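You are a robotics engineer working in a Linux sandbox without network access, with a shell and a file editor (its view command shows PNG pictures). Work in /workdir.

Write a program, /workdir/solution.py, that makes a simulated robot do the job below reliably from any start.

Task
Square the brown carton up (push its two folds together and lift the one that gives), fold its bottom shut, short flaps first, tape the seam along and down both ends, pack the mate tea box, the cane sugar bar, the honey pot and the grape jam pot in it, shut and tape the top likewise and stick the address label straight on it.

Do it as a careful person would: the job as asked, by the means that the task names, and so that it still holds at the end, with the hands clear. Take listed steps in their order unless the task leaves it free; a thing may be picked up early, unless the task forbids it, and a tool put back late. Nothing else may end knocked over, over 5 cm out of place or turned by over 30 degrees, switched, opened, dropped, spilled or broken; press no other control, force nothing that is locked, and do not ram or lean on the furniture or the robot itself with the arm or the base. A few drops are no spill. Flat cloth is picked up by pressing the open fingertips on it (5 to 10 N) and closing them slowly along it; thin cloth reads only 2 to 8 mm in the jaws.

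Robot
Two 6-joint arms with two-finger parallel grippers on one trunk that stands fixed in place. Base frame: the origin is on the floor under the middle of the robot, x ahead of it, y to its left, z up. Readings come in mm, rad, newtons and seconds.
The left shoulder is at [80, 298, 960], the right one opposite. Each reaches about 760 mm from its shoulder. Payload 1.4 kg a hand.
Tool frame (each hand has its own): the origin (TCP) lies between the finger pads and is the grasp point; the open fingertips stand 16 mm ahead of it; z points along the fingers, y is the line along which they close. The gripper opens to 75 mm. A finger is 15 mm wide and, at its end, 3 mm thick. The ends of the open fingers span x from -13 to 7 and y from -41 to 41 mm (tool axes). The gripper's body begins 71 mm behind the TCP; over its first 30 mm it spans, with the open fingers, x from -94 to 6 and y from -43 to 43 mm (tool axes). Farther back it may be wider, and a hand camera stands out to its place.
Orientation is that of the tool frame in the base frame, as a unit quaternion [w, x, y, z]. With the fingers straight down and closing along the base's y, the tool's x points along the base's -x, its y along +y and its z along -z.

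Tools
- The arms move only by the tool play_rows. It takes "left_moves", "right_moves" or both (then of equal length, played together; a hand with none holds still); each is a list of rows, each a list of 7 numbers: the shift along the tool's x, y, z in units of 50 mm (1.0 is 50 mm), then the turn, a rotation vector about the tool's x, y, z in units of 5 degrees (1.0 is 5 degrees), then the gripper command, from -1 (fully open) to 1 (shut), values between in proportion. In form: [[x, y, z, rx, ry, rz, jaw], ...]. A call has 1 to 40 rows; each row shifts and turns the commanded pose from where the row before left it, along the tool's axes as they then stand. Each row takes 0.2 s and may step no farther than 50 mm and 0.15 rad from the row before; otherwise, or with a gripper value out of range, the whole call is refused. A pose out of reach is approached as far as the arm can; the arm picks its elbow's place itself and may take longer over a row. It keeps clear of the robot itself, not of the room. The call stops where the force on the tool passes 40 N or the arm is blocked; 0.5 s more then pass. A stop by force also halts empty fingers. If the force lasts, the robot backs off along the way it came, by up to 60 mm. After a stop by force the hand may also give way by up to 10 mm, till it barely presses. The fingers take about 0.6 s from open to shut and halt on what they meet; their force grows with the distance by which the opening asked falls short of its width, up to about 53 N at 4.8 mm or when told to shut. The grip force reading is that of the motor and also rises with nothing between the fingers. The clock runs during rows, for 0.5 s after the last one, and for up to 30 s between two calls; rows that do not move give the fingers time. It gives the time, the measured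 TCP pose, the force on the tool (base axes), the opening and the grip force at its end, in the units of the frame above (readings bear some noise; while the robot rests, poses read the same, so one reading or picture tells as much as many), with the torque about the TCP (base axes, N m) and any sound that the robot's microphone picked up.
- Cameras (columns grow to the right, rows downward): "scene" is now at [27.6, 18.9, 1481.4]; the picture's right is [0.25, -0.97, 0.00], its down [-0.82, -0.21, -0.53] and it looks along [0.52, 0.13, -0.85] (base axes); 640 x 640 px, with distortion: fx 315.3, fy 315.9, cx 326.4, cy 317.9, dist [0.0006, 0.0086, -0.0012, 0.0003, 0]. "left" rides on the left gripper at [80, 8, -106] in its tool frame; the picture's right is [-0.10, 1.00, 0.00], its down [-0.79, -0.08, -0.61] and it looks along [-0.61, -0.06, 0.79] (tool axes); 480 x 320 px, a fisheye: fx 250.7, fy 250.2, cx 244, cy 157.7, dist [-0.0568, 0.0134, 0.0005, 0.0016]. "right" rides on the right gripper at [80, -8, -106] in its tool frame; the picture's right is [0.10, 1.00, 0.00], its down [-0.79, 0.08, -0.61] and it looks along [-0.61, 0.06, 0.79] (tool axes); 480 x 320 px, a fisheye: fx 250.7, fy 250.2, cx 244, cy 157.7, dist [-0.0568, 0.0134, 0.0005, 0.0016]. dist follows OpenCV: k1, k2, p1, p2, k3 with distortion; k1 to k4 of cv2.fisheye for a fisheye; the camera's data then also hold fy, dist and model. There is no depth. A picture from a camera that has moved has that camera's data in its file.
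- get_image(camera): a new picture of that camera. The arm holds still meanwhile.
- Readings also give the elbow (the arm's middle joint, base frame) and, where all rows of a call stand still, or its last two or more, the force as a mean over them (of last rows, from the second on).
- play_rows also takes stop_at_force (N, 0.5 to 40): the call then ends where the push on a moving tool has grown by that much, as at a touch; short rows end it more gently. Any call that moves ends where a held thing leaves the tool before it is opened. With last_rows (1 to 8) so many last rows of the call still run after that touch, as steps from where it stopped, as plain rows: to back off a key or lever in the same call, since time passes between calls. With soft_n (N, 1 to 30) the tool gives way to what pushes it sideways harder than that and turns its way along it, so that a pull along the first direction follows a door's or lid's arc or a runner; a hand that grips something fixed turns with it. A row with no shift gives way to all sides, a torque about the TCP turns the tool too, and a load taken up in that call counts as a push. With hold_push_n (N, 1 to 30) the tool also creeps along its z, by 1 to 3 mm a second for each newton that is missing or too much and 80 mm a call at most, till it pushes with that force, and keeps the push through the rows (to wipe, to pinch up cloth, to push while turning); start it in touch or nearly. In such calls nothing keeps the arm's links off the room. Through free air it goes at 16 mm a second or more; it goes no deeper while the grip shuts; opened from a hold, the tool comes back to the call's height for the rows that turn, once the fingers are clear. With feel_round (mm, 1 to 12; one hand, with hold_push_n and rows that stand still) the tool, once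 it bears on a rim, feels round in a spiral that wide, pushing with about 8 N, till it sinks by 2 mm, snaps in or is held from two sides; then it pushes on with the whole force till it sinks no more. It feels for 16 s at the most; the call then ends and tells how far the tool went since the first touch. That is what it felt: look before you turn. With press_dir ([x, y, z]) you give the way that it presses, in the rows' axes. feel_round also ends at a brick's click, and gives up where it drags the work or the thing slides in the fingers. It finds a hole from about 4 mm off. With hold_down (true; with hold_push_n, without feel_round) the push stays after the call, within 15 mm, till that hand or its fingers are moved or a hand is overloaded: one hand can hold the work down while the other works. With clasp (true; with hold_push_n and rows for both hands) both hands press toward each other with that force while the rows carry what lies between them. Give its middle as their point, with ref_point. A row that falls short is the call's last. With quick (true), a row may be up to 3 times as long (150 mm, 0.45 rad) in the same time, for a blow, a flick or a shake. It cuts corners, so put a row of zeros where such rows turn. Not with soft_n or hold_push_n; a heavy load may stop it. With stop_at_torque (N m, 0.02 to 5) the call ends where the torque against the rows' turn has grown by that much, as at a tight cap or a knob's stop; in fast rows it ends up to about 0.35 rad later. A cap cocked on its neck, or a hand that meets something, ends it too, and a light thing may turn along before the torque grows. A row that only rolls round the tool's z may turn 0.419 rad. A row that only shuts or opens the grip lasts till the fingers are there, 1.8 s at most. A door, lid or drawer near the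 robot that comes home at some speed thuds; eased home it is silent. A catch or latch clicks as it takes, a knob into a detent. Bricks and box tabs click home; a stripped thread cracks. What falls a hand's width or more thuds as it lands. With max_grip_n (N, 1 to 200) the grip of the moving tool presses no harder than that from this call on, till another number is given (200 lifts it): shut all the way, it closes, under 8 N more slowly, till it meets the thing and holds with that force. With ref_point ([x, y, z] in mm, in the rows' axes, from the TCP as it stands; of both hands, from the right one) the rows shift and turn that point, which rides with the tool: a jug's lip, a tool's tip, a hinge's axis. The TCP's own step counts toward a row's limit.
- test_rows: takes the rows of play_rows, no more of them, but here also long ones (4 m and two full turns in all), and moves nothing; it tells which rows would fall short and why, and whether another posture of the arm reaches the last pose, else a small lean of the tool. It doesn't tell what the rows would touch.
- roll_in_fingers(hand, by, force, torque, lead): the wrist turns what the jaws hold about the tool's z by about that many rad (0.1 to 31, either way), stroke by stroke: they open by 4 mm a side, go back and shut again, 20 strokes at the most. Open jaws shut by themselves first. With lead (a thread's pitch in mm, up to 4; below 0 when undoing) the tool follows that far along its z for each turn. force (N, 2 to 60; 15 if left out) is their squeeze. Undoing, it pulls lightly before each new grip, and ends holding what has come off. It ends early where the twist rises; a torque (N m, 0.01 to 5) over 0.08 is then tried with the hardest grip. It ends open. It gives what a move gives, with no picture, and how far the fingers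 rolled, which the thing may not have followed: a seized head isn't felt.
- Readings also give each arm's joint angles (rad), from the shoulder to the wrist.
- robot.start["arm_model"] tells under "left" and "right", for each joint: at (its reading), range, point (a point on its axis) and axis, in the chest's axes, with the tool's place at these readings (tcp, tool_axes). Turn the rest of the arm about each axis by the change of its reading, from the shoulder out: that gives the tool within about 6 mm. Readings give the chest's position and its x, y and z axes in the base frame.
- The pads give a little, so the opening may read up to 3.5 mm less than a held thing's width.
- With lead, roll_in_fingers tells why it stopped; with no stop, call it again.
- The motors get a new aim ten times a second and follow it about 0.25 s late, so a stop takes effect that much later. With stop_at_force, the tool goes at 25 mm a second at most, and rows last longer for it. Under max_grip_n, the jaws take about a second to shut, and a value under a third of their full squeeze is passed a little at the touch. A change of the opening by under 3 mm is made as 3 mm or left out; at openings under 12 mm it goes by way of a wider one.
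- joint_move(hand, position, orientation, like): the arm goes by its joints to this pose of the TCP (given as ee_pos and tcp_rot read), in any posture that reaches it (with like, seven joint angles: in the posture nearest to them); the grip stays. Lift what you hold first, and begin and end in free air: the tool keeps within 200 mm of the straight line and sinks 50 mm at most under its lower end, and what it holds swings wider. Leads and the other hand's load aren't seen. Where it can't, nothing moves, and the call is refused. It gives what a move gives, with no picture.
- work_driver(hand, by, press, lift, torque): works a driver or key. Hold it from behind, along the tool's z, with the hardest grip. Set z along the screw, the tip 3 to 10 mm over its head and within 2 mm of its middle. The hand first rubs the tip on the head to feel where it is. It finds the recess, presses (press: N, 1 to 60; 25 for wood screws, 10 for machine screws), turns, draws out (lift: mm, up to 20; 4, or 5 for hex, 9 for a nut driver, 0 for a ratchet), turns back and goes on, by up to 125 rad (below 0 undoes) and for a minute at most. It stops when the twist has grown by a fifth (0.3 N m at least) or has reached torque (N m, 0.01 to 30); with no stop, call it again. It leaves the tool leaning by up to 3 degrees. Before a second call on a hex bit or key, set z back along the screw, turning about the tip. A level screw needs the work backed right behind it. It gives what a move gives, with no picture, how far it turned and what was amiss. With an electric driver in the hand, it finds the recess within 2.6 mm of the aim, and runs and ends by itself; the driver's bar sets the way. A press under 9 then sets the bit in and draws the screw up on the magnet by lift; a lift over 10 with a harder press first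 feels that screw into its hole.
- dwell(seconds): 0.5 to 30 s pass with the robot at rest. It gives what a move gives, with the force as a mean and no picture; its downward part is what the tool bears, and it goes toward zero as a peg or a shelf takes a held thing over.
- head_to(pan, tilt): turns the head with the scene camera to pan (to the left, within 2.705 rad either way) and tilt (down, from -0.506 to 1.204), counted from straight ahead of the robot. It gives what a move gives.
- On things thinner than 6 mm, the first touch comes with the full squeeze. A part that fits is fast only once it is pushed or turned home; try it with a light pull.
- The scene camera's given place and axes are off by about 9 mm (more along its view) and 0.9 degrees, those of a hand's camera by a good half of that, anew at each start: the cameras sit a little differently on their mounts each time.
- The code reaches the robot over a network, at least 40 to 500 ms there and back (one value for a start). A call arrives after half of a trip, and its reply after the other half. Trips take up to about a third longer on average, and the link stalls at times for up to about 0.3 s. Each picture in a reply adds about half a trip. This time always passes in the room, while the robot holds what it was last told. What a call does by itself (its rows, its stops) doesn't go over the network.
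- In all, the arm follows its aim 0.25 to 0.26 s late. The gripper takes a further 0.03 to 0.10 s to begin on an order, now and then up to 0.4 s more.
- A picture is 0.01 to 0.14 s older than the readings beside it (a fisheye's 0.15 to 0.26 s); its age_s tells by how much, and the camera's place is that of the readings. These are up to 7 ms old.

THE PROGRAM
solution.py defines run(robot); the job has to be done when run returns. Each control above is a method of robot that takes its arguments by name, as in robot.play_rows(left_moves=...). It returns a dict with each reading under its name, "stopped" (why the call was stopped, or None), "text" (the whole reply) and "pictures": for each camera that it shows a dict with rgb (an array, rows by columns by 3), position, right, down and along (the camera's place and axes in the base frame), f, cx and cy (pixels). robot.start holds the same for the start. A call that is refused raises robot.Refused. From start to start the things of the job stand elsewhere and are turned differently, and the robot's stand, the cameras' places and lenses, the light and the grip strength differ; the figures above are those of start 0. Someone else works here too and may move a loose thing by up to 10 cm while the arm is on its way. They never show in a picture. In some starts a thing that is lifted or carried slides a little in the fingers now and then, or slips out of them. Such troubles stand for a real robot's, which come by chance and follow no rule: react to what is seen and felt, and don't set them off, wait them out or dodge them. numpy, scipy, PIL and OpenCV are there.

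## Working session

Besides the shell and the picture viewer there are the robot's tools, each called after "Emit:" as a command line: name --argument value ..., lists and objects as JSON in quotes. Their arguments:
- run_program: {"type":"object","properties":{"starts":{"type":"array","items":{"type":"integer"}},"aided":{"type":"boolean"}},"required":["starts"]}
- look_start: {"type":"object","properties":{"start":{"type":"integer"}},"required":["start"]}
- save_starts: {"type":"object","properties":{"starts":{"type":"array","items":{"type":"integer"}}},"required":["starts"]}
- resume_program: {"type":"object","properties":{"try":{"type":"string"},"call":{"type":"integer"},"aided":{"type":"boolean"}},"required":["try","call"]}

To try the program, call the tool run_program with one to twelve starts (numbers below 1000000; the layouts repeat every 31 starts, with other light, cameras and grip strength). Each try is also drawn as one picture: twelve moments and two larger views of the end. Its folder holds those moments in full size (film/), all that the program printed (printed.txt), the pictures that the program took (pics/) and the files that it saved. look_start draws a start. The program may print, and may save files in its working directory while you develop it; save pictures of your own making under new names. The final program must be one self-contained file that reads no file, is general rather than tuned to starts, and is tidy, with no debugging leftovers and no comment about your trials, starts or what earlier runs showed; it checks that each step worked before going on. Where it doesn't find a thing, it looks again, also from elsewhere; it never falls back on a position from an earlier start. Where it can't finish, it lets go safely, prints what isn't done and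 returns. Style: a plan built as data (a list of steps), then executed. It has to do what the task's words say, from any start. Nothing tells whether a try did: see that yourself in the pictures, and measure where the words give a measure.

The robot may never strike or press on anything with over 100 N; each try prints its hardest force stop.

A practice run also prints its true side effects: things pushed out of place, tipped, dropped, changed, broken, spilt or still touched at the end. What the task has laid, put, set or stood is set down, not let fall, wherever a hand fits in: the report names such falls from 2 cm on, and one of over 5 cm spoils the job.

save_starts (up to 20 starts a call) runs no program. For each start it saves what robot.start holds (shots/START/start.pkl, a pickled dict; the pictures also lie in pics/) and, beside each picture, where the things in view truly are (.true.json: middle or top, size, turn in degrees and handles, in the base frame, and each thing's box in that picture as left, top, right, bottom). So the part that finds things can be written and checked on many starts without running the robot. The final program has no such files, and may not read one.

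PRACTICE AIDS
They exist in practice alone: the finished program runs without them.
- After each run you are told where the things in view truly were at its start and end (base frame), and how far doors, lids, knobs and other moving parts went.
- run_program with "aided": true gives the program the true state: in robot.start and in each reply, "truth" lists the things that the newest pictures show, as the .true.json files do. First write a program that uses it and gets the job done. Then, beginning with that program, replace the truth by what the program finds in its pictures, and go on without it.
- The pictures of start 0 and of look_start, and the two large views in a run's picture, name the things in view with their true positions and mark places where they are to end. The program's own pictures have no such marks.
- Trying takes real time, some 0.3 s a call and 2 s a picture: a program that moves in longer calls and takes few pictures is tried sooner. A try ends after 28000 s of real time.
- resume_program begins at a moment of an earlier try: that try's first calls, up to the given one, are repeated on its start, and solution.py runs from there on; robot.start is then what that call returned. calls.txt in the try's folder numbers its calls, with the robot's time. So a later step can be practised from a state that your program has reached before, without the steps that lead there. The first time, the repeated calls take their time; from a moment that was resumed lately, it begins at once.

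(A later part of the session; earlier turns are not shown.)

```bash
cd /workdir; cat src/10_geometry.py src/20_arm.py src/30_motion.py
```

```text
import copy

import cv2
import numpy as np
from scipy.sparse.csgraph import dijkstra
from scipy.spatial.transform import Rotation

# ---------------------------------------------------------------- geometry
# Lengths are in mm and forces in N. Joint angles are in rad, all other angles in degrees.

DEG = np.pi / 180
X, Y, Z = np.eye(3)


def vec(*parts):
    return np.array(parts, float)


def unit(v):
    v = np.asarray(v, float)
    return v / np.linalg.norm(v, axis=-1, keepdims=True)


def norm(v):
    return np.linalg.norm(v, axis=-1)


def wrap(angle, period=360):
    return (angle + period / 2) % period - period / 2


def heading(angle):
    return rot_z(angle)[..., 0]


def bearing(v):
    return np.arctan2(v[1], v[0]) / DEG


def spin(axis, angle):
    """Rotation matrices about the x, y or z axis (0, 1, 2), for one angle or an array of them."""
    angle = np.asarray(angle, float) * DEG
    i, j = (axis + 1) % 3, (axis + 2) % 3
    m = np.zeros(angle.shape + (3, 3))
    m[..., axis, axis] = 1
    m[..., i, i] = m[..., j, j] = np.cos(angle)
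    m[..., j, i] = np.sin(angle)
    m[..., i, j] = -np.sin(angle)
    return m


def rot_x(angle):
    return spin(0, angle)


def rot_y(angle):
    return spin(1, angle)


def rot_z(angle):
    return spin(2, angle)


def from_rotvec(w):
    return Rotation.from_rotvec(w).as_matrix()


def to_rotvec(m):
    return Rotation.from_matrix(m).as_rotvec()


def grid(*ranges):
    """All combinations of the values, as one flat array for each range."""
    return [a.ravel() for a in np.meshgrid(*[np.asarray(r, float) for r in ranges], indexing="ij")]


def pointing(head, tilt=0, lean=0, roll=0):
    """Fingers down, tips swung toward the heading by tilt and to its left by lean, then rolled."""
    return rot_z(head) @ rot_x(lean) @ rot_y(180 - np.asarray(tilt)) @ rot_z(roll)


def outside(excess):
    return norm(np.maximum(excess, 0)) + np.minimum(excess.max(-1), 0)


class Box:
    """An obstacle. The first `work` spheres of a hand, counted from its fingertips, may touch it."""

    def __init__(self, centre, size, axes=np.eye(3), work=0):
        self.centre, self.half = np.asarray(centre, float), np.asarray(size, float) / 2
        self.axes, self.work = axes, work

    def distance(self, points):
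        return outside(np.abs((points - self.centre) @ self.axes) - self.half)


class Can:
    """An upright cylinder as an obstacle."""

    work = 0

    def __init__(self, centre, radius, height):
        self.centre, self.half = centre, vec(radius, height / 2)

    def distance(self, points):
        off = points - self.centre
        return outside(np.stack([norm(off[..., :2]), np.abs(off[..., 2])], -1) - self.half)


class Balls:
    """An obstacle made of spheres."""

    work = 0

    def __init__(self, centres, radii):
        self.centres, self.radii = centres, radii

    def distance(self, points):
        square = (points ** 2).sum(-1)[..., None] + (self.centres ** 2).sum(-1) - 2 * points @ self.centres.T
        return (np.sqrt(np.maximum(square, 0)) - self.radii).min(-1)


# ---------------------------------------------------------------- arm model

HANDS = ("left", "right")
SIDE = {"left": 1, "right": -1}
OTHER = {"left": "right", "right": "left"}
UPPER_ARM, FOREARM, FOREARM_BEND, WRIST_LINK = 264.0, np.hypot(245, 60), np.arctan2(60, 245), 74.0
WRIST_TO_TCP = vec(44, 0, 166.3)
JOINT_LOW = vec(-2.58, -1.535, 0.035, -1.535, -1.535, -2.059)
JOINT_HIGH = vec(2.58, 2.059, 3.054, 1.535, 1.535, 2.059)
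STIFFNESS = vec(80, 80, 80, 10, 10, 10)
FRICTION = vec(0.5, 0.8, 0.8, 0.1, 0.08, 0.08)
TIP = vec(-3, 0, 16)
FULL_OPENING = 75.0
TRUNK = [Box((0, 0, 724), (348, 888, 312)), Box((0, 0, 1200), (70, 70, 700)),
         Balls(np.array([(46.0, -300, 953), (46, 300, 953)]), vec(85, 85))]

FINGER_BALLS = np.array([(x, y, z, r) for xs, y, z, r in (
    ((-9, 3), 2, 12, 3.5), ((-17, -8, 1), 4, -4, 6), ((-27, -15, -2), 7, -25, 9), ((-40, -22, -7), 13, -52, 14))
    for x in xs], float)
PALM_BALLS = np.array([(x, y, -82, 14) for x in (-80, -55, -30, -8) for y in (-36, 0, 36)] + [
    (-44, 0, -110, 30), (-44, 0, -140, 30), (-44, 0, -170, 32), (10, 0, -130, 10), (45, 0, -125, 10),
    (90, 0, -116, 20)], float)
TIPS, FINGERS = 4, 2 * len(FINGER_BALLS)


# The joints truly stand off their readings by OFFSET, and each arm's base by SHIFT; set_offset gives both.
OFFSET = {hand: np.zeros(6) for hand in HANDS}
SHIFT = {hand: np.zeros(3) for hand in HANDS}
HOME = vec(0, 25, 85, 70, 0, 0) * DEG


def set_offset(hand, offset):
    """The arm is mounted so that its offsets do not move the tool in the home posture."""
    OFFSET[hand], SHIFT[hand] = offset, forward(hand, HOME)[0] - forward(hand, HOME + offset)[0]


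def misreading(hand, q):
    """How far the joints are from their readings, with what the links bend more than in the home posture."""
    def levers(q):
        (shoulder, elbow, wrist, centre), (base, _, _, axes) = links(hand, q)
        return (centre + axes @ vec(10, 0, 66) - np.array([shoulder, elbow, wrist])) @ base[:, 0]

    return OFFSET[hand] + np.r_[0, (levers(q) - levers(HOME)) * vec(3, -2, 6) * DEG / 1000, 0, 0]


def arm_base(hand):
    return vec(60, 300 * SIDE[hand], 960) + SHIFT[hand]


def links(hand, q):
    """Shoulder, elbow, wrist and wrist centre, and the frames after joints 1, 4, 5 and 6."""
    q = np.asarray(q, float) / DEG
    base = rot_z(q[..., 0])
    shoulder = arm_base(hand) + base @ vec(20, 0, 0)
    elbow = shoulder + base @ rot_y(q[..., 1]) @ vec(0, 0, UPPER_ARM)
    fore = base @ rot_y(q[..., 1] + q[..., 2] - 90)
    wrist = elbow + fore @ vec(245, 0, 60)
    pitched = fore @ rot_y(q[..., 3])
    centre = wrist + pitched @ vec(WRIST_LINK, 0, 0)
    yawed = pitched @ rot_z(q[..., 4])
    return (shoulder, elbow, wrist, centre), (base, pitched, yawed, yawed @ rot_x(q[..., 5]) @ rot_y(90))


def forward(hand, q):
    points, frames = links(hand, q)
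    return points[3] + frames[3] @ WRIST_TO_TCP, frames[3]


def place_of(hand, q, at=TIP):
    point, axes = forward(hand, q)
    return point + axes @ at


def inverse(hand, point, axes, at=TIP):
    """Joint angles that bring the tool's point `at` to a pose, and their margin to the limits (degrees)."""
    c = point - axes @ (WRIST_TO_TCP + at) - arm_base(hand)
    q0 = np.arctan2(c[..., 1], c[..., 0])
    m = rot_z(-q0 / DEG) @ axes @ rot_y(-90)
    q4 = np.arcsin(np.clip(m[..., 1, 0], -1, 1))
    pitch = np.arctan2(-m[..., 2, 0], m[..., 0, 0])
    rest = rot_z(-q4 / DEG) @ rot_y(-pitch / DEG) @ m
    q5 = np.arctan2(rest[..., 2, 1], rest[..., 1, 1])
    out = np.hypot(c[..., 0], c[..., 1]) - 20 - WRIST_LINK * np.cos(pitch)
    up = c[..., 2] + WRIST_LINK * np.sin(pitch)
    span = np.hypot(out, up)
    bend = np.arccos(np.clip((span ** 2 - UPPER_ARM ** 2 - FOREARM ** 2) / (2 * UPPER_ARM * FOREARM), -1, 1))
    q1 = np.arctan2(out, up) - np.arctan2(FOREARM * np.sin(bend), UPPER_ARM + FOREARM * np.cos(bend))
    q2 = bend + FOREARM_BEND
    q = np.stack([q0, q1, q2, pitch - q1 - q2 + np.pi / 2, q4, q5], -1)
    return q, np.minimum(joint_margin(q - OFFSET[hand]), (UPPER_ARM + FOREARM - 4 - span) * 0.6)


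def nearest(hand, point, axes, at=TIP):
    """As inverse, but the attitude gives way where the wrist is at its limits."""
    for _ in range(8):
        q = within_reach(hand, inverse(hand, point, axes, at)[0], 3)
        axes = forward(hand, q)[1]
    return q


def within_reach(hand, q, margin=1.5):
    low, high = JOINT_LOW + (vec(0, 0, 23, 0, 0, 0) + margin) * DEG, JOINT_HIGH - margin * DEG
    return np.clip(q, low + OFFSET[hand], high + OFFSET[hand])


def backed(hand, q, by):
    point, axes = forward(hand, q)
    return nearest(hand, point + axes @ TIP + by, axes)


def touching(point, normal, axes):
    """Where the middle of the shut fingertips is when they touch a face at this point."""
    return point + normal * (np.abs(normal @ axes) @ vec(8, 2.5, 0))[..., None]


def joint_margin(q):
    return np.minimum(q - JOINT_LOW, JOINT_HIGH - q).min(-1) / DEG


def jacobian(hand, q, point):
    """Speed (m/rad) of a point that rides with the tool, above the tool's rate of turn."""
    (shoulder, elbow, wrist, centre), (base, pitched, yawed, _) = links(hand, q)
    origins = np.array([arm_base(hand), shoulder, elbow, wrist, centre, centre])
    axes = np.array([Z, base[:, 1], base[:, 1], base[:, 1], pitched[:, 2], yawed[:, 0]])
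    return np.vstack([np.cross(axes, point - origins).T / 1000, axes.T])


def loaded(hand, q, force, at=TIP):
    """The joint command under which the soft arm stands at q and pushes with this force."""
    point, axes = forward(hand, q)
    return q + jacobian(hand, q, point + axes @ at)[:3].T @ force / STIFFNESS


def body(hand, q, opening, extra=None):
    """Centres and radii of spheres that fill the fingers, the hand, what it holds and the arm."""
    fingers = np.repeat(FINGER_BALLS, 2, axis=0)
    fingers[:, 1] = (fingers[:, 1] + opening / 2) * np.tile([1, -1], len(FINGER_BALLS))
    tool = np.vstack([fingers, PALM_BALLS] + ([] if extra is None else [extra]))
    (shoulder, elbow, wrist, centre), (_, pitched, _, axes) = links(hand, q)
    riding = centre[..., None, :] + (tool[:, :3] + WRIST_TO_TCP) @ np.swapaxes(axes, -1, -2)
    arm = [centre + 45 * pitched[..., 2], centre + pitched @ vec(5, 0, 76), wrist + 25 * pitched[..., 2], wrist]
    arm += [wrist + (elbow - wrist) * t for t in (0.25, 0.5, 0.75, 1)]
    arm += [elbow + (shoulder - elbow) * t for t in (0.25, 0.5)]
    return np.concatenate([riding, np.stack(arm, -2)], -2), np.r_[tool[:, 3], 34, 34, 36, 38, 40, 42, 45, 50, 50, 50]


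def clearance(hand, q, opening, obstacles, extra=None):
    centres, radii = body(hand, q, opening, extra)
    least = np.full(centres.shape[:-2], 200.0)
    for obstacle in obstacles:
        gap = obstacle.distance(centres) - radii
        least = np.minimum(least, gap[..., obstacle.work:].min(-1))
    for part in TRUNK:
        least = np.minimum(least, (part.distance(centres) - radii)[..., :-2].min(-1))
    return least


def strain(margin, gap, roomy=22):
    """How poor a posture is: 0 with ample room, 1 with little, over 20 out of reach or in collision."""
    return (np.maximum(0, 1 - margin / 14) ** 2 * 2 + 40 * (margin < 2.5) + 10 * np.maximum(0, -margin)
            + np.maximum(0, 1 - gap / roomy) ** 2 * 3 + 20 * (gap < 0))


class Path:
    """The easiest joint path through stations of (points, attitudes to choose from, obstacles, dislike).

    A rigid path makes the same choice at every station. Its strain is that of its worst posture."""

    def __init__(self, hand, stations, opening=0, at=TIP, extra=None, stride=35, roomy=22, rigid=False):
        self.hand, self.opening, self.extra = hand, opening, extra
        solved = [inverse(hand, point, axes.reshape(-1, 3, 3), at) for point, axes, _, _ in stations]
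        least = np.min([margin for _, margin in solved], axis=0) if rigid else None
        layers = []
        for (q, margin), (_, _, obstacles, dislike) in zip(solved, stations):
            reach = least if rigid else margin
            keep = np.flatnonzero(reach >= min(2.5, reach.max()))
            cost = strain(margin[keep], clearance(hand, q[keep], opening, obstacles, extra), roomy)
            layers.append((q[keep], keep, cost, cost + (dislike + np.zeros(len(q)))[keep]))
        total, back = layers[0][3], []
        for (before, *_), (q, _, _, cost) in zip(layers, layers[1:]):
            if rigid:
                back.append(np.arange(len(q)))
                total = total + cost + 30 * (np.abs(q - before).max(-1) > stride * DEG)
            else:
                jump = np.abs(q[:, None] - before[None]).max(-1) / DEG / stride
                through = total + jump ** 2 + 30 * (jump > 1)
                back.append(through.argmin(1))
                total = through.min(1) + cost
        picks = [int(total.argmin())]
        for step in back[::-1]:
            picks.insert(0, step[picks[0]])
        self.q = np.array([layer[0][i] for layer, i in zip(layers, picks)])
        self.picks = [int(layer[1][i]) for layer, i in zip(layers, picks)]
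        self.cost = total.min() / len(layers)
        self.strain = max(layer[2][i] for layer, i in zip(layers, picks))
        self.strain += 30 * (np.abs(np.diff(self.q, axis=0)) > stride * DEG).any()

    def balls(self, index):
        centres, radii = body(self.hand, self.q[index], self.opening, self.extra)
        return Balls(centres, radii + 6)


def pair_paths(stations, **options):
    """Paths for both hands through their stations that also keep the arms apart."""
    def beside(hand, other):
        return Path(hand, [(point, axes, obstacles + [other.balls(i)], dislike) for i, (point, axes, obstacles, dislike)
                           in enumerate(stations[hand])], **options)

    pairs = []
    for first in HANDS:
        second = beside(OTHER[first], Path(first, stations[first], **options))
        pairs.append({first: beside(first, second), OTHER[first]: second})
        pairs[-1][OTHER[first]] = beside(OTHER[first], pairs[-1][first])
    return min(pairs, key=lambda pair: sum(path.strain + path.cost for path in pair.values()))


# ---------------------------------------------------------------- motion


class Trouble(Exception):
    """A step did not work."""


class Arms:
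    """Moves the two arms along paths of true joint angles, and keeps the aims that the motors were last given."""

    def __init__(self, robot):
        self.robot, self.reply = robot, robot.start
        self.aim = {hand: self.read(hand) for hand in HANDS}
        self.asked = {hand: min(self.opening(hand), FULL_OPENING) for hand in HANDS}
        self.load = {hand: None for hand in HANDS}
        self.adrift = {hand: False for hand in HANDS}

    def call(self, name, **arguments):
        reply = getattr(self.robot, name)(**arguments)
        if "left_ee_pos" in reply:
            self.reply = reply
        return reply

    def read(self, hand):
        w, x, y, z = self.reply[hand + "_tcp_rot"]
        axes = Rotation.from_quat([x, y, z, w]).as_matrix()
        return inverse(hand, self.reply[hand + "_ee_pos"] + SHIFT[hand], axes, at=0)[0]

    def pose(self, hand):
        return forward(hand, self.joints(hand))

    def tip(self, hand, at=TIP):
        point, axes = self.pose(hand)
        return point + axes @ at

    def opening(self, hand):
        return self.reply[hand + "_gripper_width"]

    def joints(self, hand):
        return self.read(hand) + misreading(hand, self.read(hand))

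    def aimed(self, hand):
        return self.aim[hand] + misreading(hand, self.aim[hand])

    def balls(self, hand, q=None):
        q = self.joints(hand) if q is None else q
        return Balls(*body(hand, q, self.opening(hand), self.extra(hand)))

    def extra(self, hand):
        return self.load[hand] and self.load[hand].balls

    def bearing_load(self, hand, q):
        load = self.load[hand]
        return q if load is None else loaded(hand, q, Z * load.weight, load.centre)

    def push(self, hand, at=TIP):
        """The force that the tool puts on its work, from how far the soft joints lag their aim."""
        q = self.joints(hand)
        torque = STIFFNESS * (self.aimed(hand) - self.bearing_load(hand, q))
        lever = jacobian(hand, q, self.tip(hand, at))[:3].T
        return np.linalg.lstsq(lever / FRICTION[:, None], torque / FRICTION, rcond=None)[0]

    def play(self, paths, pace=30, **options):
        """Plays joint paths of equal length, at most `pace` mm a row."""
        paths = {hand: np.vstack([self.aim[hand]] + [within_reach(hand, self.bearing_load(hand, q)) - misreading(hand, q)
                                                     for q in np.atleast_2d(path)]) for hand, path in paths.items()}
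        counts = np.max([rows_needed(hand, path, pace) for hand, path in paths.items()], axis=0)
        aims = {hand: np.vstack([np.linspace(a, b, n + 1)[1:] for a, b, n in zip(path, path[1:], counts)])
                for hand, path in paths.items()}
        for first in range(0, counts.sum(), 40):
            part = {hand: aims[hand][first:first + 40] for hand in aims}
            reply = self.call("play_rows", **{hand + "_moves": self.rows(hand, part[hand]) for hand in part}, **options)
            short = any(hand + " hand out of reach, approached as far as the arm can" in reply for hand in part)
            if reply["stopped"] or short:
                for hand in part:
                    self.aim[hand] = self.read(hand)
                    self.adrift[hand] |= short and not reply["stopped"]
                raise Trouble("an arm was stopped on its way")

    def anchor(self, hand):
        """After rows that fell short the robot's aim is unknown; a joint move in free air sets it anew."""
        self.aim[hand], self.adrift[hand] = self.read(hand), False
        self.call("joint_move", hand=hand, position=list(self.reply[hand + "_ee_pos"]),
                  orientation=list(self.reply[hand + "_tcp_rot"]), like=list(self.reply[hand + "_joint angles"]))

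    def rows(self, hand, aims):
        rows = []
        for aim in aims:
            (last_point, last_axes), (point, axes) = forward(hand, self.aim[hand]), forward(hand, aim)
            rows.append([*(last_axes.T @ (point - last_point) / 50).tolist(),
                         *(to_rotvec(last_axes.T @ axes) / (5 * DEG)).tolist(),
                         float(1 - 2 * self.asked[hand] / FULL_OPENING)])
            self.aim[hand] = aim
        return rows

    def grip(self, opening, *hands, **options):
        self.asked.update(dict.fromkeys(hands, opening))
        self.call("play_rows", **{hand + "_moves": self.rows(hand, [self.aim[hand]] * 4) for hand in hands}, **options)

    def settle(self, goals, within=1.5, at=TIP):
        """Friction leaves a soft arm off its aim; this aims beyond until the point `at` is where the postures put it."""
        for _ in range(4):
            ways = {hand: place_of(hand, q, at) - self.tip(hand, at) for hand, q in goals.items()}
            if max(map(norm, ways.values())) < within:
                break
            self.play({hand: self.unloaded(hand, self.aimed(hand)) + np.clip(q - self.joints(hand), -0.04, 0.04) * 0.8
                       for hand, q in goals.items()}, 8)

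    def unloaded(self, hand, q):
        return 2 * q - self.bearing_load(hand, q)

    def relax(self, *hands):
        self.play({hand: self.joints(hand) for hand in hands}, pace=12)

    def shift(self, ways, pace=15):
        """Moves the fingertips of each hand straight from where they are."""
        parts = np.linspace(0, 1, int(max(map(norm, ways.values())) / 20) + 2)[1:]
        self.play({hand: [backed(hand, self.joints(hand), by * part) for part in parts] for hand, by in ways.items()}, pace)

    def travel(self, hand, goal, obstacles, opening=None, pace=45):
        """Takes one arm through free air to a posture, round the obstacles and the other arm."""
        if opening is not None:
            self.asked[hand] = opening
        if self.adrift[hand]:
            self.anchor(hand)
        obstacles = obstacles + [self.balls(OTHER[hand])]
        widest = max(self.asked[hand], self.opening(hand))
        self.play({hand: route(hand, self.joints(hand), goal, widest, obstacles, self.extra(hand))}, pace)

    def park(self, hand, obstacles):
        if np.abs(self.aimed(hand) - parked(hand)).max() > 0.1:
            self.travel(hand, parked(hand), obstacles)

    def begin(self, starts, obstacles, opening=None):
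        """Brings the hands to these postures; an arm that is in the way, or has no posture, is parked first."""
        def room(hand):
            return clearance(hand, starts[hand], FULL_OPENING, [self.balls(OTHER[hand])], self.extra(hand))

        hands = sorted(starts, key=room, reverse=True)
        if len(hands) == 1 or room(hands[0]) < 30:
            self.park(OTHER[hands[0]], obstacles)
        for hand in hands:
            self.travel(hand, starts[hand], obstacles, opening)


def rows_needed(hand, path, pace):
    points, axes = forward(hand, np.linspace(path[:-1], path[1:], 9))
    shift = 8 * norm(np.diff(points, axis=0)).max(0)
    turn = 8 * norm(np.diff(axes, axis=0).reshape(8, -1, 9)).max(0) / np.sqrt(2)
    sweep = np.abs(np.diff(path, axis=0)).max(1)
    return np.ceil(np.maximum(shift / pace, np.maximum(turn, sweep) / min(0.12, pace * 0.004)) + 1e-6).astype(int)


def parked(hand):
    return inverse(hand, vec(260, 440 * SIDE[hand], 1030), pointing(35 * SIDE[hand], 15))[0]


def route(hand, start, goal, opening, obstacles, extra):
    """The cheapest chain of straight joint moves; the links between candidates are checked only when needed."""
    nodes = [start, goal]
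    for end in (start, goal):
        point, axes = forward(hand, end)
        inward = unit((arm_base(hand) - point) * vec(1, 1, 0))
        for away in (Z, -axes[:, 2], unit(Z + inward), unit(Z - axes[:, 2])):
            for far in (60, 130, 220):
                nodes.append(within_reach(hand, inverse(hand, point + away * far, axes, at=0)[0]))
    random = np.random.default_rng(0)
    between = start + (goal - start) * random.uniform(0, 1, (60, 1))
    nodes += list(within_reach(hand, between + random.normal(vec(0, -0.5, 0, 0, 0, 0), 0.4, (60, 6))))
    nodes = np.array(nodes)
    gaps = clearance(hand, nodes, opening, obstacles, extra)
    usable = gaps > 15
    usable[:2] = True
    nodes, ends = nodes[usable], gaps[:2]
    length = norm((nodes[:, None] - nodes[None]) * vec(450, 450, 350, 200, 200, 120))
    cost, known = length + 30, np.eye(len(nodes), dtype=bool)
    for _ in range(300):
        before = dijkstra(cost, indices=0, return_predecessors=True)[1]
        chain = [1]
        while chain[0]:
            chain.insert(0, before[chain[0]])
        fresh = [(a, b) for a, b in zip(chain, chain[1:]) if not known[a, b]]
        if not fresh:
            break
        for a, b in fresh:
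            q = np.linspace(nodes[a], nodes[b], int(length[a, b] / 16) + 3)
            wanted = np.full(len(q), 30.0)
            for end, gap in zip((start, goal), ends):
                wanted = np.minimum(wanted, gap - 1 + 0.15 * norm(forward(hand, q)[0] - forward(hand, end)[0]))
            lack = np.maximum(0, wanted - clearance(hand, q, opening, obstacles, extra))
            cost[a, b] = cost[b, a] = length[a, b] + 30 + lack.max() ** 2 * 4 + lack.sum() * 3
            known[a, b] = known[b, a] = True
    return nodes[chain[1:]]
```

```bash
cd /workdir; cat src/40_things.py src/60_plans.py; cat dev/harness.py dev/mk.sh dev/o.sh dev/res.py dev/_m.py
```

```text
# ---------------------------------------------------------------- the things of the job

TABLE = 740.0
LENGTH, WIDTH, HEIGHT, FLAP, CARD = 224.0, 154.0, 101.0, 75.0, 4.0
GOODS = {"tea": (95, 52, 42), "sugar": (80, 48, 36), "honey": (52, 52, 46), "jam": (52, 52, 46)}
POTS = ("honey", "jam")


def solids(name, pose):
    """The obstacles that a thing makes at this x, y and yaw."""
    axes = rot_z(pose[2])

    def at(x, y, z):
        return vec(*pose[:2], TABLE) + axes @ vec(x, y, z)

    if name in POTS:
        return [Can(at(0, 0, 23), 26, 46)]
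    if name in GOODS:
        return [Box(at(0, 0, GOODS[name][2] / 2), GOODS[name], axes)]
    return {"label": [Box(at(26, 0, 37), (118, 120, 75), axes), Box(at(0, 0, 74), (114, 76, 2), axes)],
            "gun": [Can(at(0, 0, 29), 53, 58), Box(at(-121, -32, 24), (122, 24, 48), axes),
                    Box(at(-60, -30, 29), (50, 50, 58), axes), Box(at(85, -32, 28), (100, 28, 56), axes @ rot_z(-38))],
            "leaflet": [Box(at(92, 0, 120), (50, 430, 330), axes @ rot_y(30))]}[name]


class Carton:
    """The carton: its middle, its axes (x along the long walls, z through the ends) and its corner angle.

    Flap angles count from open (0) to shut (90), for the ends +z and -z and the walls +x, -x, +y and -y."""

    def __init__(self, centre, axes, upper=(0, 0, 0, 0), lower=(0, 0, 0, 0), corner=90):
        self.centre, self.axes, self.corner = np.asarray(centre, float), axes, corner
        self.upper, self.lower = list(upper), list(lower)

    def but(self, **changes):
        return Carton(**{**vars(self), **changes})

    def folded(self, angles):
        """The same carton with the upper flaps of this dict at their angles."""
        return self.but(upper=[angles.get(index, angle) for index, angle in enumerate(self.upper)])

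    def place(self, x=0.0, y=0.0, z=0.0):
        return self.centre + np.stack(np.broadcast_arrays(x, y, z), -1) @ self.axes.T

    def wall(self, index):
        """Middle, outward normal and width of a wall."""
        sign, across = (1, -1)[index % 2], self.axes @ heading(self.corner)
        if index < 2:
            return self.centre + sign * self.axes[:, 0] * LENGTH / 2, sign * np.cross(across, self.axes[:, 2]), WIDTH
        return self.centre + sign * across * WIDTH / 2, sign * self.axes[:, 1], LENGTH

    def flap(self, index, angle, end=1):
        """Middle of the hinge, direction from it to the free edge and outward normal of a flap."""
        middle, normal, _ = self.wall(index)
        up, cos, sin = self.axes[:, 2] * end, np.cos(angle * DEG), np.sin(angle * DEG)
        return middle + up * (HEIGHT / 2 - CARD * (index < 2)), up * cos - normal * sin, normal * cos + up * sin

    def boxes(self, work=(), skip=(), by=TIPS):
        """The panels as obstacles. Walls are numbered 0 to 3, upper flaps 4 to 7 and lower flaps 8 to 11."""
        parts = []
        for index in range(4):
            middle, normal, width = self.wall(index)
            parts.append((middle, normal, self.axes[:, 2], width + CARD, HEIGHT))
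        for end, angles in ((1, self.upper), (-1, self.lower)):
            for index, angle in enumerate(angles):
                hinge, along, normal = self.flap(index, angle, end)
                parts.append((hinge + along * FLAP / 2, normal, along, self.wall(index)[2] - 6, FLAP))
        return [Box(middle, (CARD, width, length), np.column_stack([normal, np.cross(along, normal), along]),
                    by * (k in work)) for k, (middle, normal, along, width, length) in enumerate(parts) if k not in skip]

    def outline(self):
        """Points along the edges of all panels."""
        along = np.linspace(-1, 1, 7)
        rim = np.array([(0, a, b) for a in along for b in (-1, 1)] + [(0, a, 0) for a in (-1, 0, 1)])
        return np.vstack([box.centre + rim * box.half @ box.axes.T for box in self.boxes()])

    def room(self, things):
        points = self.outline()
        return min(thing.distance(points).min() for thing in things)

    def rested(self, above=0.0):
        return self.but(centre=self.centre + Z * (TABLE + CARD / 2 + above - self.outline()[:, 2].min()))


def lying(front, yaw, corner):
    """The carton on the long wall whose middle is at `front`. Its end +z is the bottom."""
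    axes = rot_z(yaw) @ rot_x(90)
    return Carton(vec(*front[:2], TABLE + CARD / 2) + axes @ heading(corner) * WIDTH / 2, axes, corner=corner)


def standing(x, y, yaw, **state):
    return Carton(vec(x, y, 0), rot_z(yaw), **state).rested()


def carried(first, last, above=15.0):
    """The states of the carton as it is lifted, turned and set down again."""
    turn = to_rotvec(last.axes @ first.axes.T)
    steps = int(max(norm(turn) / (18 * DEG), norm(last.centre - first.centre) / 60, 1)) + 2
    return [first] + [first.but(centre=first.centre + (last.centre - first.centre) * part,
                                axes=from_rotvec(turn * part) @ first.axes).rested(above)
                      for part in np.linspace(0, 1, steps)] + [last]


# ---------------------------------------------------------------- ways of handling the carton

FLOOR = [Box((750, 0, TABLE - 40), (940, 1500, 80), work=TIPS)]
UNKNOWN_ROOM = [Box((750, 0, TABLE), (940, 1500, 160)), Box((900, 0, 870), (440, 1000, 280))]


def worst(paths):
    return max(path.strain for path in paths)


def effort(paths):
    return sum(path.strain + path.cost for path in paths)


def tight(gap, roomy=25):
    """The strain of a carried thing that passes another at this distance."""
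    return strain(90, gap, roomy)


def hands_for(first, second):
    """Which of two places each hand takes: the left one takes that which lies farther to the left."""
    return dict(zip(HANDS, (0, 1) if first[1] > second[1] else (1, 0)))


def pinch_station(carton, index, obstacles, tilts, places, away=0, skip=(), ways=(0.5,)):
    """The station of a hand that pinches an upper flap, or that stands `away` from it, ready to slide on."""
    tilt, roll, place, way = grid(tilts, (0, 180), places, ways)
    hinge, along, normal = carton.flap(index, carton.upper[index])
    edge = np.cross(normal, along)
    axes = np.column_stack([edge, normal, along]) @ pointing(0, tilt, 0, roll)
    return (hinge + along * 50 + edge * place[:, None] + unit(along - (along + axes[:, :, 2]) * way[:, None]) * away, axes,
            obstacles + carton.boxes(skip=skip), abs(tilt) / 200 + abs(place) / 200)


def pinch_stations(cartons, index, obstacles, tilts, places, ways=(0.5,)):
    """Stations for a hand that slides on to an upper flap, holds it through these states and slides off it."""
    return [pinch_station(carton, index, obstacles, tilts, places, away, ways=ways)
            for carton, away in [(cartons[0], 52)] + [(carton, 0) for carton in cartons] + [(cartons[-1], 52)]]


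SQUARING = (2, 2, 2, 24, 45, 62, 76, 90, 106, 85, 65, 50)


def squaring_paths(flat, obstacles):
    """The left hand stops the first fold while the right one lifts the second and pushes it over."""
    along, yaw = flat.axes[:, 0], bearing(flat.axes[:, 0])
    front = flat.wall(3)[0] - along * 8
    states = [lying(front, yaw, corner) for corner in np.maximum(SQUARING, flat.corner)]
    lean, roll, more = grid(range(-45, 46, 15), (90, 270), (-20, -10, 0, 10))
    dislike = abs(lean) / 100 + abs(more) / 20
    options = []
    for offset in (0, -30, 30):
        stations = {hand: [] for hand in HANDS}
        for step, carton in enumerate(states):
            gap, high = {0: (20, 75), 1: (20, 0), len(states) - 1: (22, 12)}.get(step, (0, 0))
            aside, lower = carton.axes[:, 2] * offset + Z * high, 14 * min(1, carton.corner / 90) ** 2
            first = front - along * (LENGTH / 2 + 3 + 1.5 * high * (step > 0)) + aside
            second = carton.wall(0)[0] + carton.axes @ heading(carton.corner) * (WIDTH / 2 - lower) + aside + Z
            second += along * (gap + max(0, lower * np.cos(carton.corner * DEG)))
            panels = lying(front, yaw, min(carton.corner, 85)).boxes(work=range(12), by=FINGERS)
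            stations["left"].append((first, pointing(yaw, 34 + more, lean, roll), FLOOR + obstacles + panels, dislike))
            stations["right"].append((second, pointing(yaw + 180, 30 - carton.corner / 12 + more, lean, roll),
                                      FLOOR + obstacles + carton.boxes(work=range(12), by=FINGERS), dislike))
        paths = {"left": Path("left", stations["left"], roomy=14, rigid=True)}
        paths["right"] = Path("right", [(point, axes, near + [paths["left"].balls(2)], dislike)
                                        for point, axes, near, dislike in stations["right"]], roomy=14)
        options.append((effort(paths.values()) + abs(offset) / 100, paths))
    return *min(options, key=lambda option: option[0]), states


def carrying_path(tube, goal, obstacles, flaps, above):
    """One hand pinches one of these flaps and carries the carton to its goal."""
    states = carried(tube, goal.but(corner=tube.corner), above)
    options = []
    for index in flaps:
        places = range(-90, 91, 30) if index > 1 else (-50, -25, 0, 25, 50)
        stations = pinch_stations(states, index, FLOOR + obstacles, range(-90, 91, 10), places, (0.45, 0.95))
        options += [Path(hand, stations, 36, rigid=True, roomy=14) for hand in HANDS]
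    path = min(options, key=lambda option: effort([option]))
    return effort([path]) + tight(min(carton.room(obstacles) for carton in states[2:]) + 3), path, states


def facing_flaps(carton, pair):
    """The short (0) or long (1) flap that each hand works on."""
    return {hand: 2 * pair + k for hand, k in hands_for(carton.wall(2 * pair)[0], carton.wall(2 * pair + 1)[0]).items()}


def shaping_paths(states, obstacles):
    """Each hand pinches a short flap, and together they take the carton through these states."""
    flaps = facing_flaps(states[-1], 0)
    stations = {hand: pinch_stations(states, flaps[hand], FLOOR + obstacles, range(-60, 61, 15), (-48, -24, 0, 24, 48))
                for hand in HANDS}
    paths = pair_paths(stations, opening=36, rigid=True, roomy=16)
    return effort(paths.values()) + tight(min(carton.room(obstacles) for carton in states[1:]) + 3), paths, states


def slid(first, last):
    """The states of the standing carton as it slides from one place to another."""
    yaw, swing = bearing(first.axes[:, 0]), wrap(bearing(last.axes[:, 0]) - bearing(first.axes[:, 0]), 180)
    steps = int(max(abs(swing) / 18, norm(last.centre - first.centre) / 60, abs(last.corner - first.corner) / 22)) + 2
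    return [first.but(centre=first.centre + (last.centre - first.centre) * vec(part, part, 0), axes=rot_z(yaw + swing * part),
                      corner=first.corner + (last.corner - first.corner) * part) for part in np.linspace(0, 1, steps)[1:]]


def short_flap_paths(carton, obstacles, deepest):
    """Both hands push the short flaps in, each with the pad of its outer finger."""
    angles = [0, 0] + list(np.linspace(15, deepest, 9))
    gaps = [0, 10] + [0] * 9
    flaps, stations = facing_flaps(carton, 0), {}
    tilt, lean, roll = grid(range(-30, 41, 10), range(-30, 31, 10), (90, 270))
    for hand, index in flaps.items():
        inward = -carton.wall(index)[1]
        axes = pointing(bearing(inward), tilt, lean, roll)
        ahead = axes[:, :, 1] * np.sign(axes[:, :, 1] @ inward)[:, None] * 22
        stations[hand] = []
        for step, (angle, gap) in enumerate(zip(angles, gaps)):
            now = carton.folded({0: angle, 1: angle})
            hinge, along, normal = now.flap(index, angle)
            point = hinge + along * 58 + normal * (2 + gap) if step else hinge + along * 100 + normal * 14
            stations[hand].append((point + ahead, axes, obstacles + now.boxes(skip=[4 + index]),
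                                   (lean / 20) ** 2 * 0.2 + ((tilt - angle / 4) / 20) ** 2 * 0.3))
    paths = pair_paths(stations, opening=44, roomy=10)
    for hand, path in paths.items():
        path.pushing = np.array([loaded(hand, q, -2 * carton.flap(flaps[hand], angle)[2] * (angle > 0))
                                 for q, angle in zip(path.q, angles)])
    return effort(paths.values()), paths


FIRST_FLAP = (0, 0, 15, 30, 42, 50, 60, 68)
SECOND_FLAP = ((0, 30, 0), (0, 8, 0), (3, 0, 4), (12, 0, 7), (25, 0, 7), (40, 0, 6), (55, 0, 6), (70, 0, 6), (85, 0, 6),
               (92, 0, 7))


def long_flap_paths(carton, obstacles):
    """One hand turns the first long flap while the other keeps both short ones down and then pushes the second."""
    turner, helper, first, second = "left", "right", 2, 3
    away, level = carton.wall(second)[1], carton.folded({0: 90, 1: 90})
    lean, swing = grid((0, -8, -16), (-10, 0, 10))
    axes = pointing(bearing(-carton.axes[:, 0]) + swing, 46, lean, 180)
    point = carton.place(-63, -swing, HEIGHT / 2 - 10)
    bridge = Path(helper, [(point + away * aside + Z * high, axes, obstacles, abs(lean + 8) / 30 + abs(swing) / 15)
                           for aside, high in ((0, 110), (0, 35), (0, 0), (20, 0), (30, 110))], 10, rigid=True)
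    stations = []
    for step, angle in enumerate(FIRST_FLAP, -1):
        near = [bridge.balls(3)] if step < 4 else []
        near += [level.folded({second: a}).boxes()[4 + second] for a in (20, 40, 60, 80)] * (step == 4)
        now = level.folded({first: angle, second: 90 * (step > 4)})
        stations.append(pinch_station(now, first, obstacles + near, range(50, 81, 5), (-95, -85), 52 * (step < 0), [4 + first]))
    turn = Path(turner, stations, 6, rigid=True, roomy=10)
    tilt, lean, roll, place = grid((30, 45, 60), range(-45, 46, 15), range(0, 360, 45), range(-60, 61, 30))
    axes, stations = pointing(bearing(-away), tilt, lean, roll), []
    for angle, gap, _ in SECOND_FLAP:
        now = level.folded({first: 50, second: angle})
        hinge, along, normal = now.flap(second, angle)
        point = hinge + along * 62 + normal * (2 + gap) + carton.axes[:, 0] * place[:, None]
        stations.append((touching(point, normal, axes), axes, obstacles + [turn.balls(5)] + now.boxes(work=[4 + second]),
                         (lean / 30) ** 2 * 0.2 + ((tilt - 45) / 20) ** 2 * 0.3 + abs(place) / 200))
    push = Path(helper, stations, 0, rigid=True, roomy=10)
    return effort([bridge, turn, push]), bridge, turn, push


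def cheapest(options, good, tries=99):
    """The first plan that costs no more than `good`, else the best of those tried."""
    best = None
    for _, plan in zip(range(tries), options):
        best = plan if best is None or plan[0] < best[0] else best
        if best[0] <= good:
            break
    return best


def sound(plan, what):
    if plan[0] > 20:
        raise Trouble(f"there is no room or reach to {what}")
    return plan[1:]


def closing_places(things, lower, near):
    """Places where the flaps can be folded, the roomiest and nearest first."""
    places = [standing(x, y, yaw, lower=[lower] * 4) for x, y, yaw in
              zip(*grid(range(420, 501, 20), range(-70, 111, 30), (-64, -72)))]
    return sorted(places, key=lambda place: tight(place.room(things), 70) + norm((place.centre - near)[:2]) / 400
                  + norm(place.centre[:2] - vec(460, -10)) / 200)


def standing_plan(tube, things):
    """Stands the lying tube bottom up, if possible where its flaps can be folded."""
    goals = closing_places(things, 0, tube.centre)[:12:3] + [standing(*tube.centre[:2], bearing(tube.axes[:, 0]))]
    return cheapest((carrying_path(tube, goal, things, [2], 15) for goal in goals), 3)


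def dragging_plan(tube, things):
    """Drags the lying tube round until the left hand can stand it up."""
    places = [tube.but(centre=vec(x, y, tube.centre[2]), axes=rot_z(bearing(vec(x, y, 0) - arm_base("left")) - by) @ rot_x(90))
              for x, y, by in zip(*grid(range(450, 601, 30), range(-150, 61, 30), (14, 24)))]
    places.sort(key=lambda place: tight(place.room(things), 50) + norm(place.centre - tube.centre) / 150
                + norm(place.axes - tube.axes).sum() / 3)

    def plan(place):
        cost, *rest = carrying_path(tube, place, things, [0, 1], 2)
        return (cost + (cost < 20 and standing_plan(place, things)[0] / 2), *rest)

    return cheapest(map(plan, places), 4, 14)
# ---- dev harness (not in the final program)
import pickle, sys, time
np.set_printoptions(precision=1,suppress=True,linewidth=170)
OUT=open('out.txt','w')
def log(*a): print(*a,file=OUT,flush=True)
class Spy:
    def __init__(s,robot):
        s.r=robot; s.start=robot.start; s.T={}; s.n=0; s.calls=[]; s.arms=None; s.snap=None; s.note(robot.start)
        if 'RESUME' in globals(): s.n=RESUME['n']; s.T=RESUME['T']; s.start=dict(RESUME['reply'])
    def note(s,r):
        for t in r.get('truth',[]): s.T[t['name'].replace('brown carton ','')]=dict(t,n=s.n)
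    def __getattr__(s,name):
        def f(**kw):
            r=getattr(s.r,name)(**kw); s.n+=1; s.note(r); a=s.arms
            last=r if 'left_ee_pos' in r else a.reply
            s.calls.append(dict(n=s.n,name=name,kw=kw if name!='play_rows' else list(kw),T=dict(s.T),pictures=r.get('pictures'),truth=r.get('truth'),aim=dict(a.aim),asked=dict(a.asked),
                reply={k:v for k,v in last.items() if k not in('text','pictures','truth')},snap=s.snap and s.snap()))
            if r.get('stopped'): log('#%d STOP'%s.n,r['stopped'][:200])
            for k in r:
                if 'out of reach' in k: log('#%d SHORT'%s.n,k[:5],r[k][:120])
            return r
        return f
    def save(s): pickle.dump(dict(start=s.r.start,log=s.calls),open('log.pkl','wb'))
def angles(T):
    return ' '.join(''.join(w[0] for w in k.split()[:2])+':%d'%round(v['now']) for k,v in sorted(T.items(),key=lambda kv:kv[0].split()[1:2]+[kv[0]]) if 'now' in v and abs(v['now'])>=1 and k not in('back wall','left wall'))
def state(say='',*hands):
    c=SPY.T.get('brown carton'); a=SPY.arms
    log('#%d'%SPY.n,say,angles(SPY.T),c and (*map(int,c['centre']),int(c['yaw']),c['tilt']),*['%s%s F%s'%(h[0],a.tip(h).round().astype(int),a.push(h)) for h in hands])
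def pic(c): return SPY.arms.call('get_image',camera=c)['pictures'][c]
def true_carton(T=None):
    """z axis: toward the bottom flaps, or up when it stands; from the newest truth of any parts"""
    T=T or SPY.T; fl={k:v for k,v in T.items() if k.endswith('flap')}; new=max(v.get('n',0) for v in fl.values())
    from scipy.optimize import least_squares
    idx={'right':0,'left':1,'back':2,'front':3}
    th=max([(T[k].get('n',0),abs(180*(k[0]=='b')-T[k]['now'])) for k in ('right wall','left wall','back wall') if k in T])[1]
    def build(p):
        ang=lambda e:[T.get('%s %s flap'%(n,e),{'now':0})['now'] for n in idx]
        return Carton(p[:3],from_rotvec(p[3:]),ang('bottom'),ang('top'),th)
    def res(p):
        c=build(p); r=[]
        for k,v in T.items():
            w=k.split(); wt=1 if v.get('n',0)>=new else 1e-3
            if k=='brown carton': r+=list((c.wall(3)[0]-v['centre'])*wt)
            elif w[-1]=='wall': r+=list((c.wall(idx[w[0]])[0]-v['centre'])*wt)
            elif w[-1]=='flap':
                h,d,n=c.flap(idx[w[0]],v['now'],1 if w[1]=='bottom' else -1); r+=list((h-v['pivot'])*wt)+list((h+d*37.5-v['centre'])*wt)
        return np.array(r)
    s=min((least_squares(res,np.r_[450,0,830,to_rotvec(rot_z(y)@rot_x(r))]) for y in (-80,10,100) for r in (0,90,170)),key=lambda s:s.cost)
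    c=build(s.x)
    if c.axes[2,2]<-.7: c=Carton(c.centre,c.axes*vec(1,-1,-1),[c.lower[i] for i in (0,1,3,2)],[c.upper[i] for i in (0,1,3,2)],180-th)
    return c
def cs(c): return 'C%s yaw %.0f up %s corner %.0f U%s L%s'%(c.centre.round().astype(int),bearing(c.axes[:,0]),(c.axes[:,2]*57.3).round().astype(int),c.corner,np.round(c.upper).astype(int),np.round(c.lower).astype(int))
def see(say='',*hands):
    pic('scene'); a=SPY.arms; c=true_carton(); log('#%d'%SPY.n,say,cs(c),*['%s%s F%s'%(h[0],a.tip(h).round().astype(int),a.push(h)) for h in hands]); return c
def true_obstacles(skip=()):
    o=[Box((700,0,700),(800,1400,80))]
    for n,t in SPY.T.items():
        if 'size' in t and 'centre' in t and n!='brown carton' and n not in skip: o.append(Box(t['centre'],t['size'],rot_z(t['yaw'])))
    return o
NOTES=True
def note(say,*more):
    if not NOTES: return
    if not SPY.T: return
    pic('scene'); a=SPY.arms
    log('#%d'%SPY.n,say,*[round(float(m),1) if isinstance(m,(float,np.floating)) else m for m in more],cs(like(true_carton(),JOB.carton)),*['%s%s F%s'%(h[0],a.tip(h).round().astype(int),a.push(h).round().astype(int)) for h in HANDS if np.abs(a.aimed(h)-parked(h)).max()>.1],a.reply.get('heard',''))
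def like(c,e):
    if e is None: return c
    if c.axes[:,2]@e.axes[:,2]<-.5 and abs(c.axes[2,2])<.7: c=Carton(c.centre,c.axes*vec(1,-1,-1),[c.lower[i] for i in (0,1,3,2)],[c.upper[i] for i in (0,1,3,2)],180-c.corner)
    if c.axes[:,0]@e.axes[:,0]<0: c=Carton(c.centre,c.axes*vec(-1,-1,1),[c.upper[i] for i in (1,0,3,2)],[c.lower[i] for i in (1,0,3,2)],c.corner)
    return c
TN={'tea':'mate tea box','sugar':'cane sugar bar','honey':'honey pot','jam':'grape jam pot','label':'address label','gun':'red tape gun'}
def tru(T):
    return {k:vec(*(T[n]['centre']+rot_z(T[n]['yaw'])@vec(28,9.5,0)*(k=='gun'))[:2],T[n]['yaw']+90*(k=='label')) for k,n in TN.items() if n in T}
def perr(k,p,t): d=p-t; d[2]=wrap(d[2],{'gun':360,'label':360,'honey':.01,'jam':.01}.get(k,180)); return d
def errs():
    t=tru(SPY.T); log('err',*['%s%s'%(k[:2],perr(k,p,t[k]).round().astype(int)) for k,p in JOB.poses.items() if k in t])
def cerr(c):
    if not SPY.T: return ''
    t=like(true_carton(),c); return 'ERR %s %.0f %.0f %s'%((c.centre-t.centre).round().astype(int),wrap(bearing(c.axes[:,0])-bearing(t.axes[:,0])),c.corner-t.corner,np.round(vec(*c.upper)-t.upper).astype(int))
_fit=fit_carton
def fit_carton(view,e):
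    c,q=_fit(view,e); SPY.calls[-1]['expected']=freeze(e); log('#%d'%SPY.n,'LOOK %.2f'%q,cs(c),cerr(c)); return c,q
def snap():
    import base64; return base64.b64encode(pickle.dumps({k:freeze(v) for k,v in vars(JOB).items() if k not in('arms','eyes')}|{'_load':freeze(JOB.arms.load),'_cal':(dict(OFFSET),JOB.eyes.errors,JOB.eyes.mounts)})).decode()
def freeze(v):
    if isinstance(v,dict): return {k:freeze(x) for k,x in v.items()}
    if isinstance(v,(list,tuple)): return [freeze(x) for x in v]
    if type(v).__name__ in globals() and hasattr(v,'__dict__'): return {'__c':type(v).__name__,**freeze(vars(v))}
    return v
def thaw(v):
    if isinstance(v,list): return [thaw(x) for x in v]
        d={k:thaw(x) for k,x in v.items() if k!='__c'}
        if '__c' not in v: return d
        o=object.__new__(globals()[v['__c']]); o.__dict__.update(d); return o
    return v
def do(*names):
    for n in names:
        n,*arg=n.split(); t=time.process_time(); getattr(JOB,n)(*arg); SPY.calls[-1]['snap']=snap(); log('== #%d'%SPY.n,n,*arg,'done t=%d cpu %d'%(SPY.arms.reply['time_s'],time.process_time()-t))
def dev_run(robot,main):
    global SPY,JOB
    SPY=Spy(robot); a=Arms(SPY); SPY.arms=a; JOB=Job(a,Eyes(a) if 'RESUME' not in globals() else object.__new__(Eyes)); JOB.eyes.arms=a; SPY.snap=snap
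    if 'RESUME' in globals():
        a.aim={h:np.array(v) for h,v in RESUME['aim'].items()}; a.asked=RESUME['asked']
        if RESUME['snap']:
            import base64; d=thaw(pickle.loads(base64.b64decode(RESUME['snap']))); a.load=d.pop('_load'); off,JOB.eyes.errors,JOB.eyes.mounts=d.pop('_cal'); [set_offset(h,off[h]) for h in HANDS]; vars(JOB).update(d)
    try: main(a)
    except Exception:
        import traceback; log("CRASH",repr(sys.exc_info()[1]),[(f.name,f.lineno) for f in traceback.extract_tb(sys.exc_info()[2])][-4:]); print('CRASH')
    finally: SPY.save()
def run(robot): dev_run(robot,main)
def aim_camera(hand,target,far,obstacles,dirs=None):
    place,att=JOB.eyes.mounts[hand]; hd,tl,ro=grid(range(-180,180,20),(0,10,20),(0,)) if dirs is None else dirs
    A=pointing(hd,tl,0,ro)@from_rotvec(np.cross(att[:,2],Z)/norm(np.cross(att[:,2],Z))*np.arccos(att[2,2]))
    return Path(hand,[(target-(A@att[:,2])*far,A,obstacles,tl/30)],75,at=place)
#!/bin/bash
# mk.sh files... : src + harness + files + stdin -> solution.py
cd /workdir; (cat src/*.py dev/harness.py "$@"; cat) > solution.py; python3 -m py_compile solution.py; date +%T
#!/bin/bash
# o.sh [nruns] [lines] [grep]
cd /workdir; for P in $(ls -dt runs/* | head -n ${1:-1} | sort); do echo "--- $P"; grep -v '^found' $P/out.txt | grep -E "${3:-.}" | sed -E 's/ L\[[^]]*\]//; s/ +/ /g; s/\[ /[/g' | cut -c1-${W:-170} | tail -n ${2:-60}; done
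#!/usr/bin/env python3
"""res.py try call -> python source restoring the commanded state"""
import sys,pickle,glob,numpy as np
n,*st=sys.argv[1].split('_'); t=glob.glob(f'/workdir/runs/{int(n):03d}_'+('start'+st[0]+'*' if st else '*'))[0]; L=pickle.load(open(t+'/log.pkl','rb'))
e=[x for x in L['log'] if x['n']==int(sys.argv[2])][0]
if 'cmd' in e: e.update(aim=e['cmd'],asked={h:(1-j)*37.5 for h,j in e['jaw'].items()},reply=e['last'])
print('RESUME=',repr(dict(n=e['n'],aim={h:v.tolist() for h,v in e['aim'].items()},asked={h:float(v) for h,v in e['asked'].items()},reply=e['reply'],T=e['T'],snap=e.get('snap'))))
def main(a):
    do('survey')
    rnd=np.random.default_rng(1); data=[]
    for hand in HANDS:
        o=OTHER[hand]
        for k in range(260):
            for _ in range(1000):
                p=vec(rnd.uniform(60,380),SIDE[hand]*rnd.uniform(-330,330),rnd.uniform(750,1150))
                R=pointing(rnd.uniform(-180,180),rnd.uniform(0,80),0,rnd.uniform(-180,180))
                g,m=inverse(hand,p,R)
                if m>4 and clearance(hand,g,75,[])<40: break
            s=a.aimed(hand); path=np.linspace(s,g,41)[1:]
            keep=dict(a.aim); rows=a.rows(hand,list(zip(*forward(hand,path)))); a.aim=keep
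            try: r=SPY.r.test_rows(**{hand+'_moves':rows})
            except Exception as e: log('ref',str(e)[:100]); continue
            data.append(dict(hand=hand,path=path,other=a.joints(o),text=r['text']))
            if k<4: log(r['text'][:500])
    pickle.dump(data,open('body.pkl','wb'))
```

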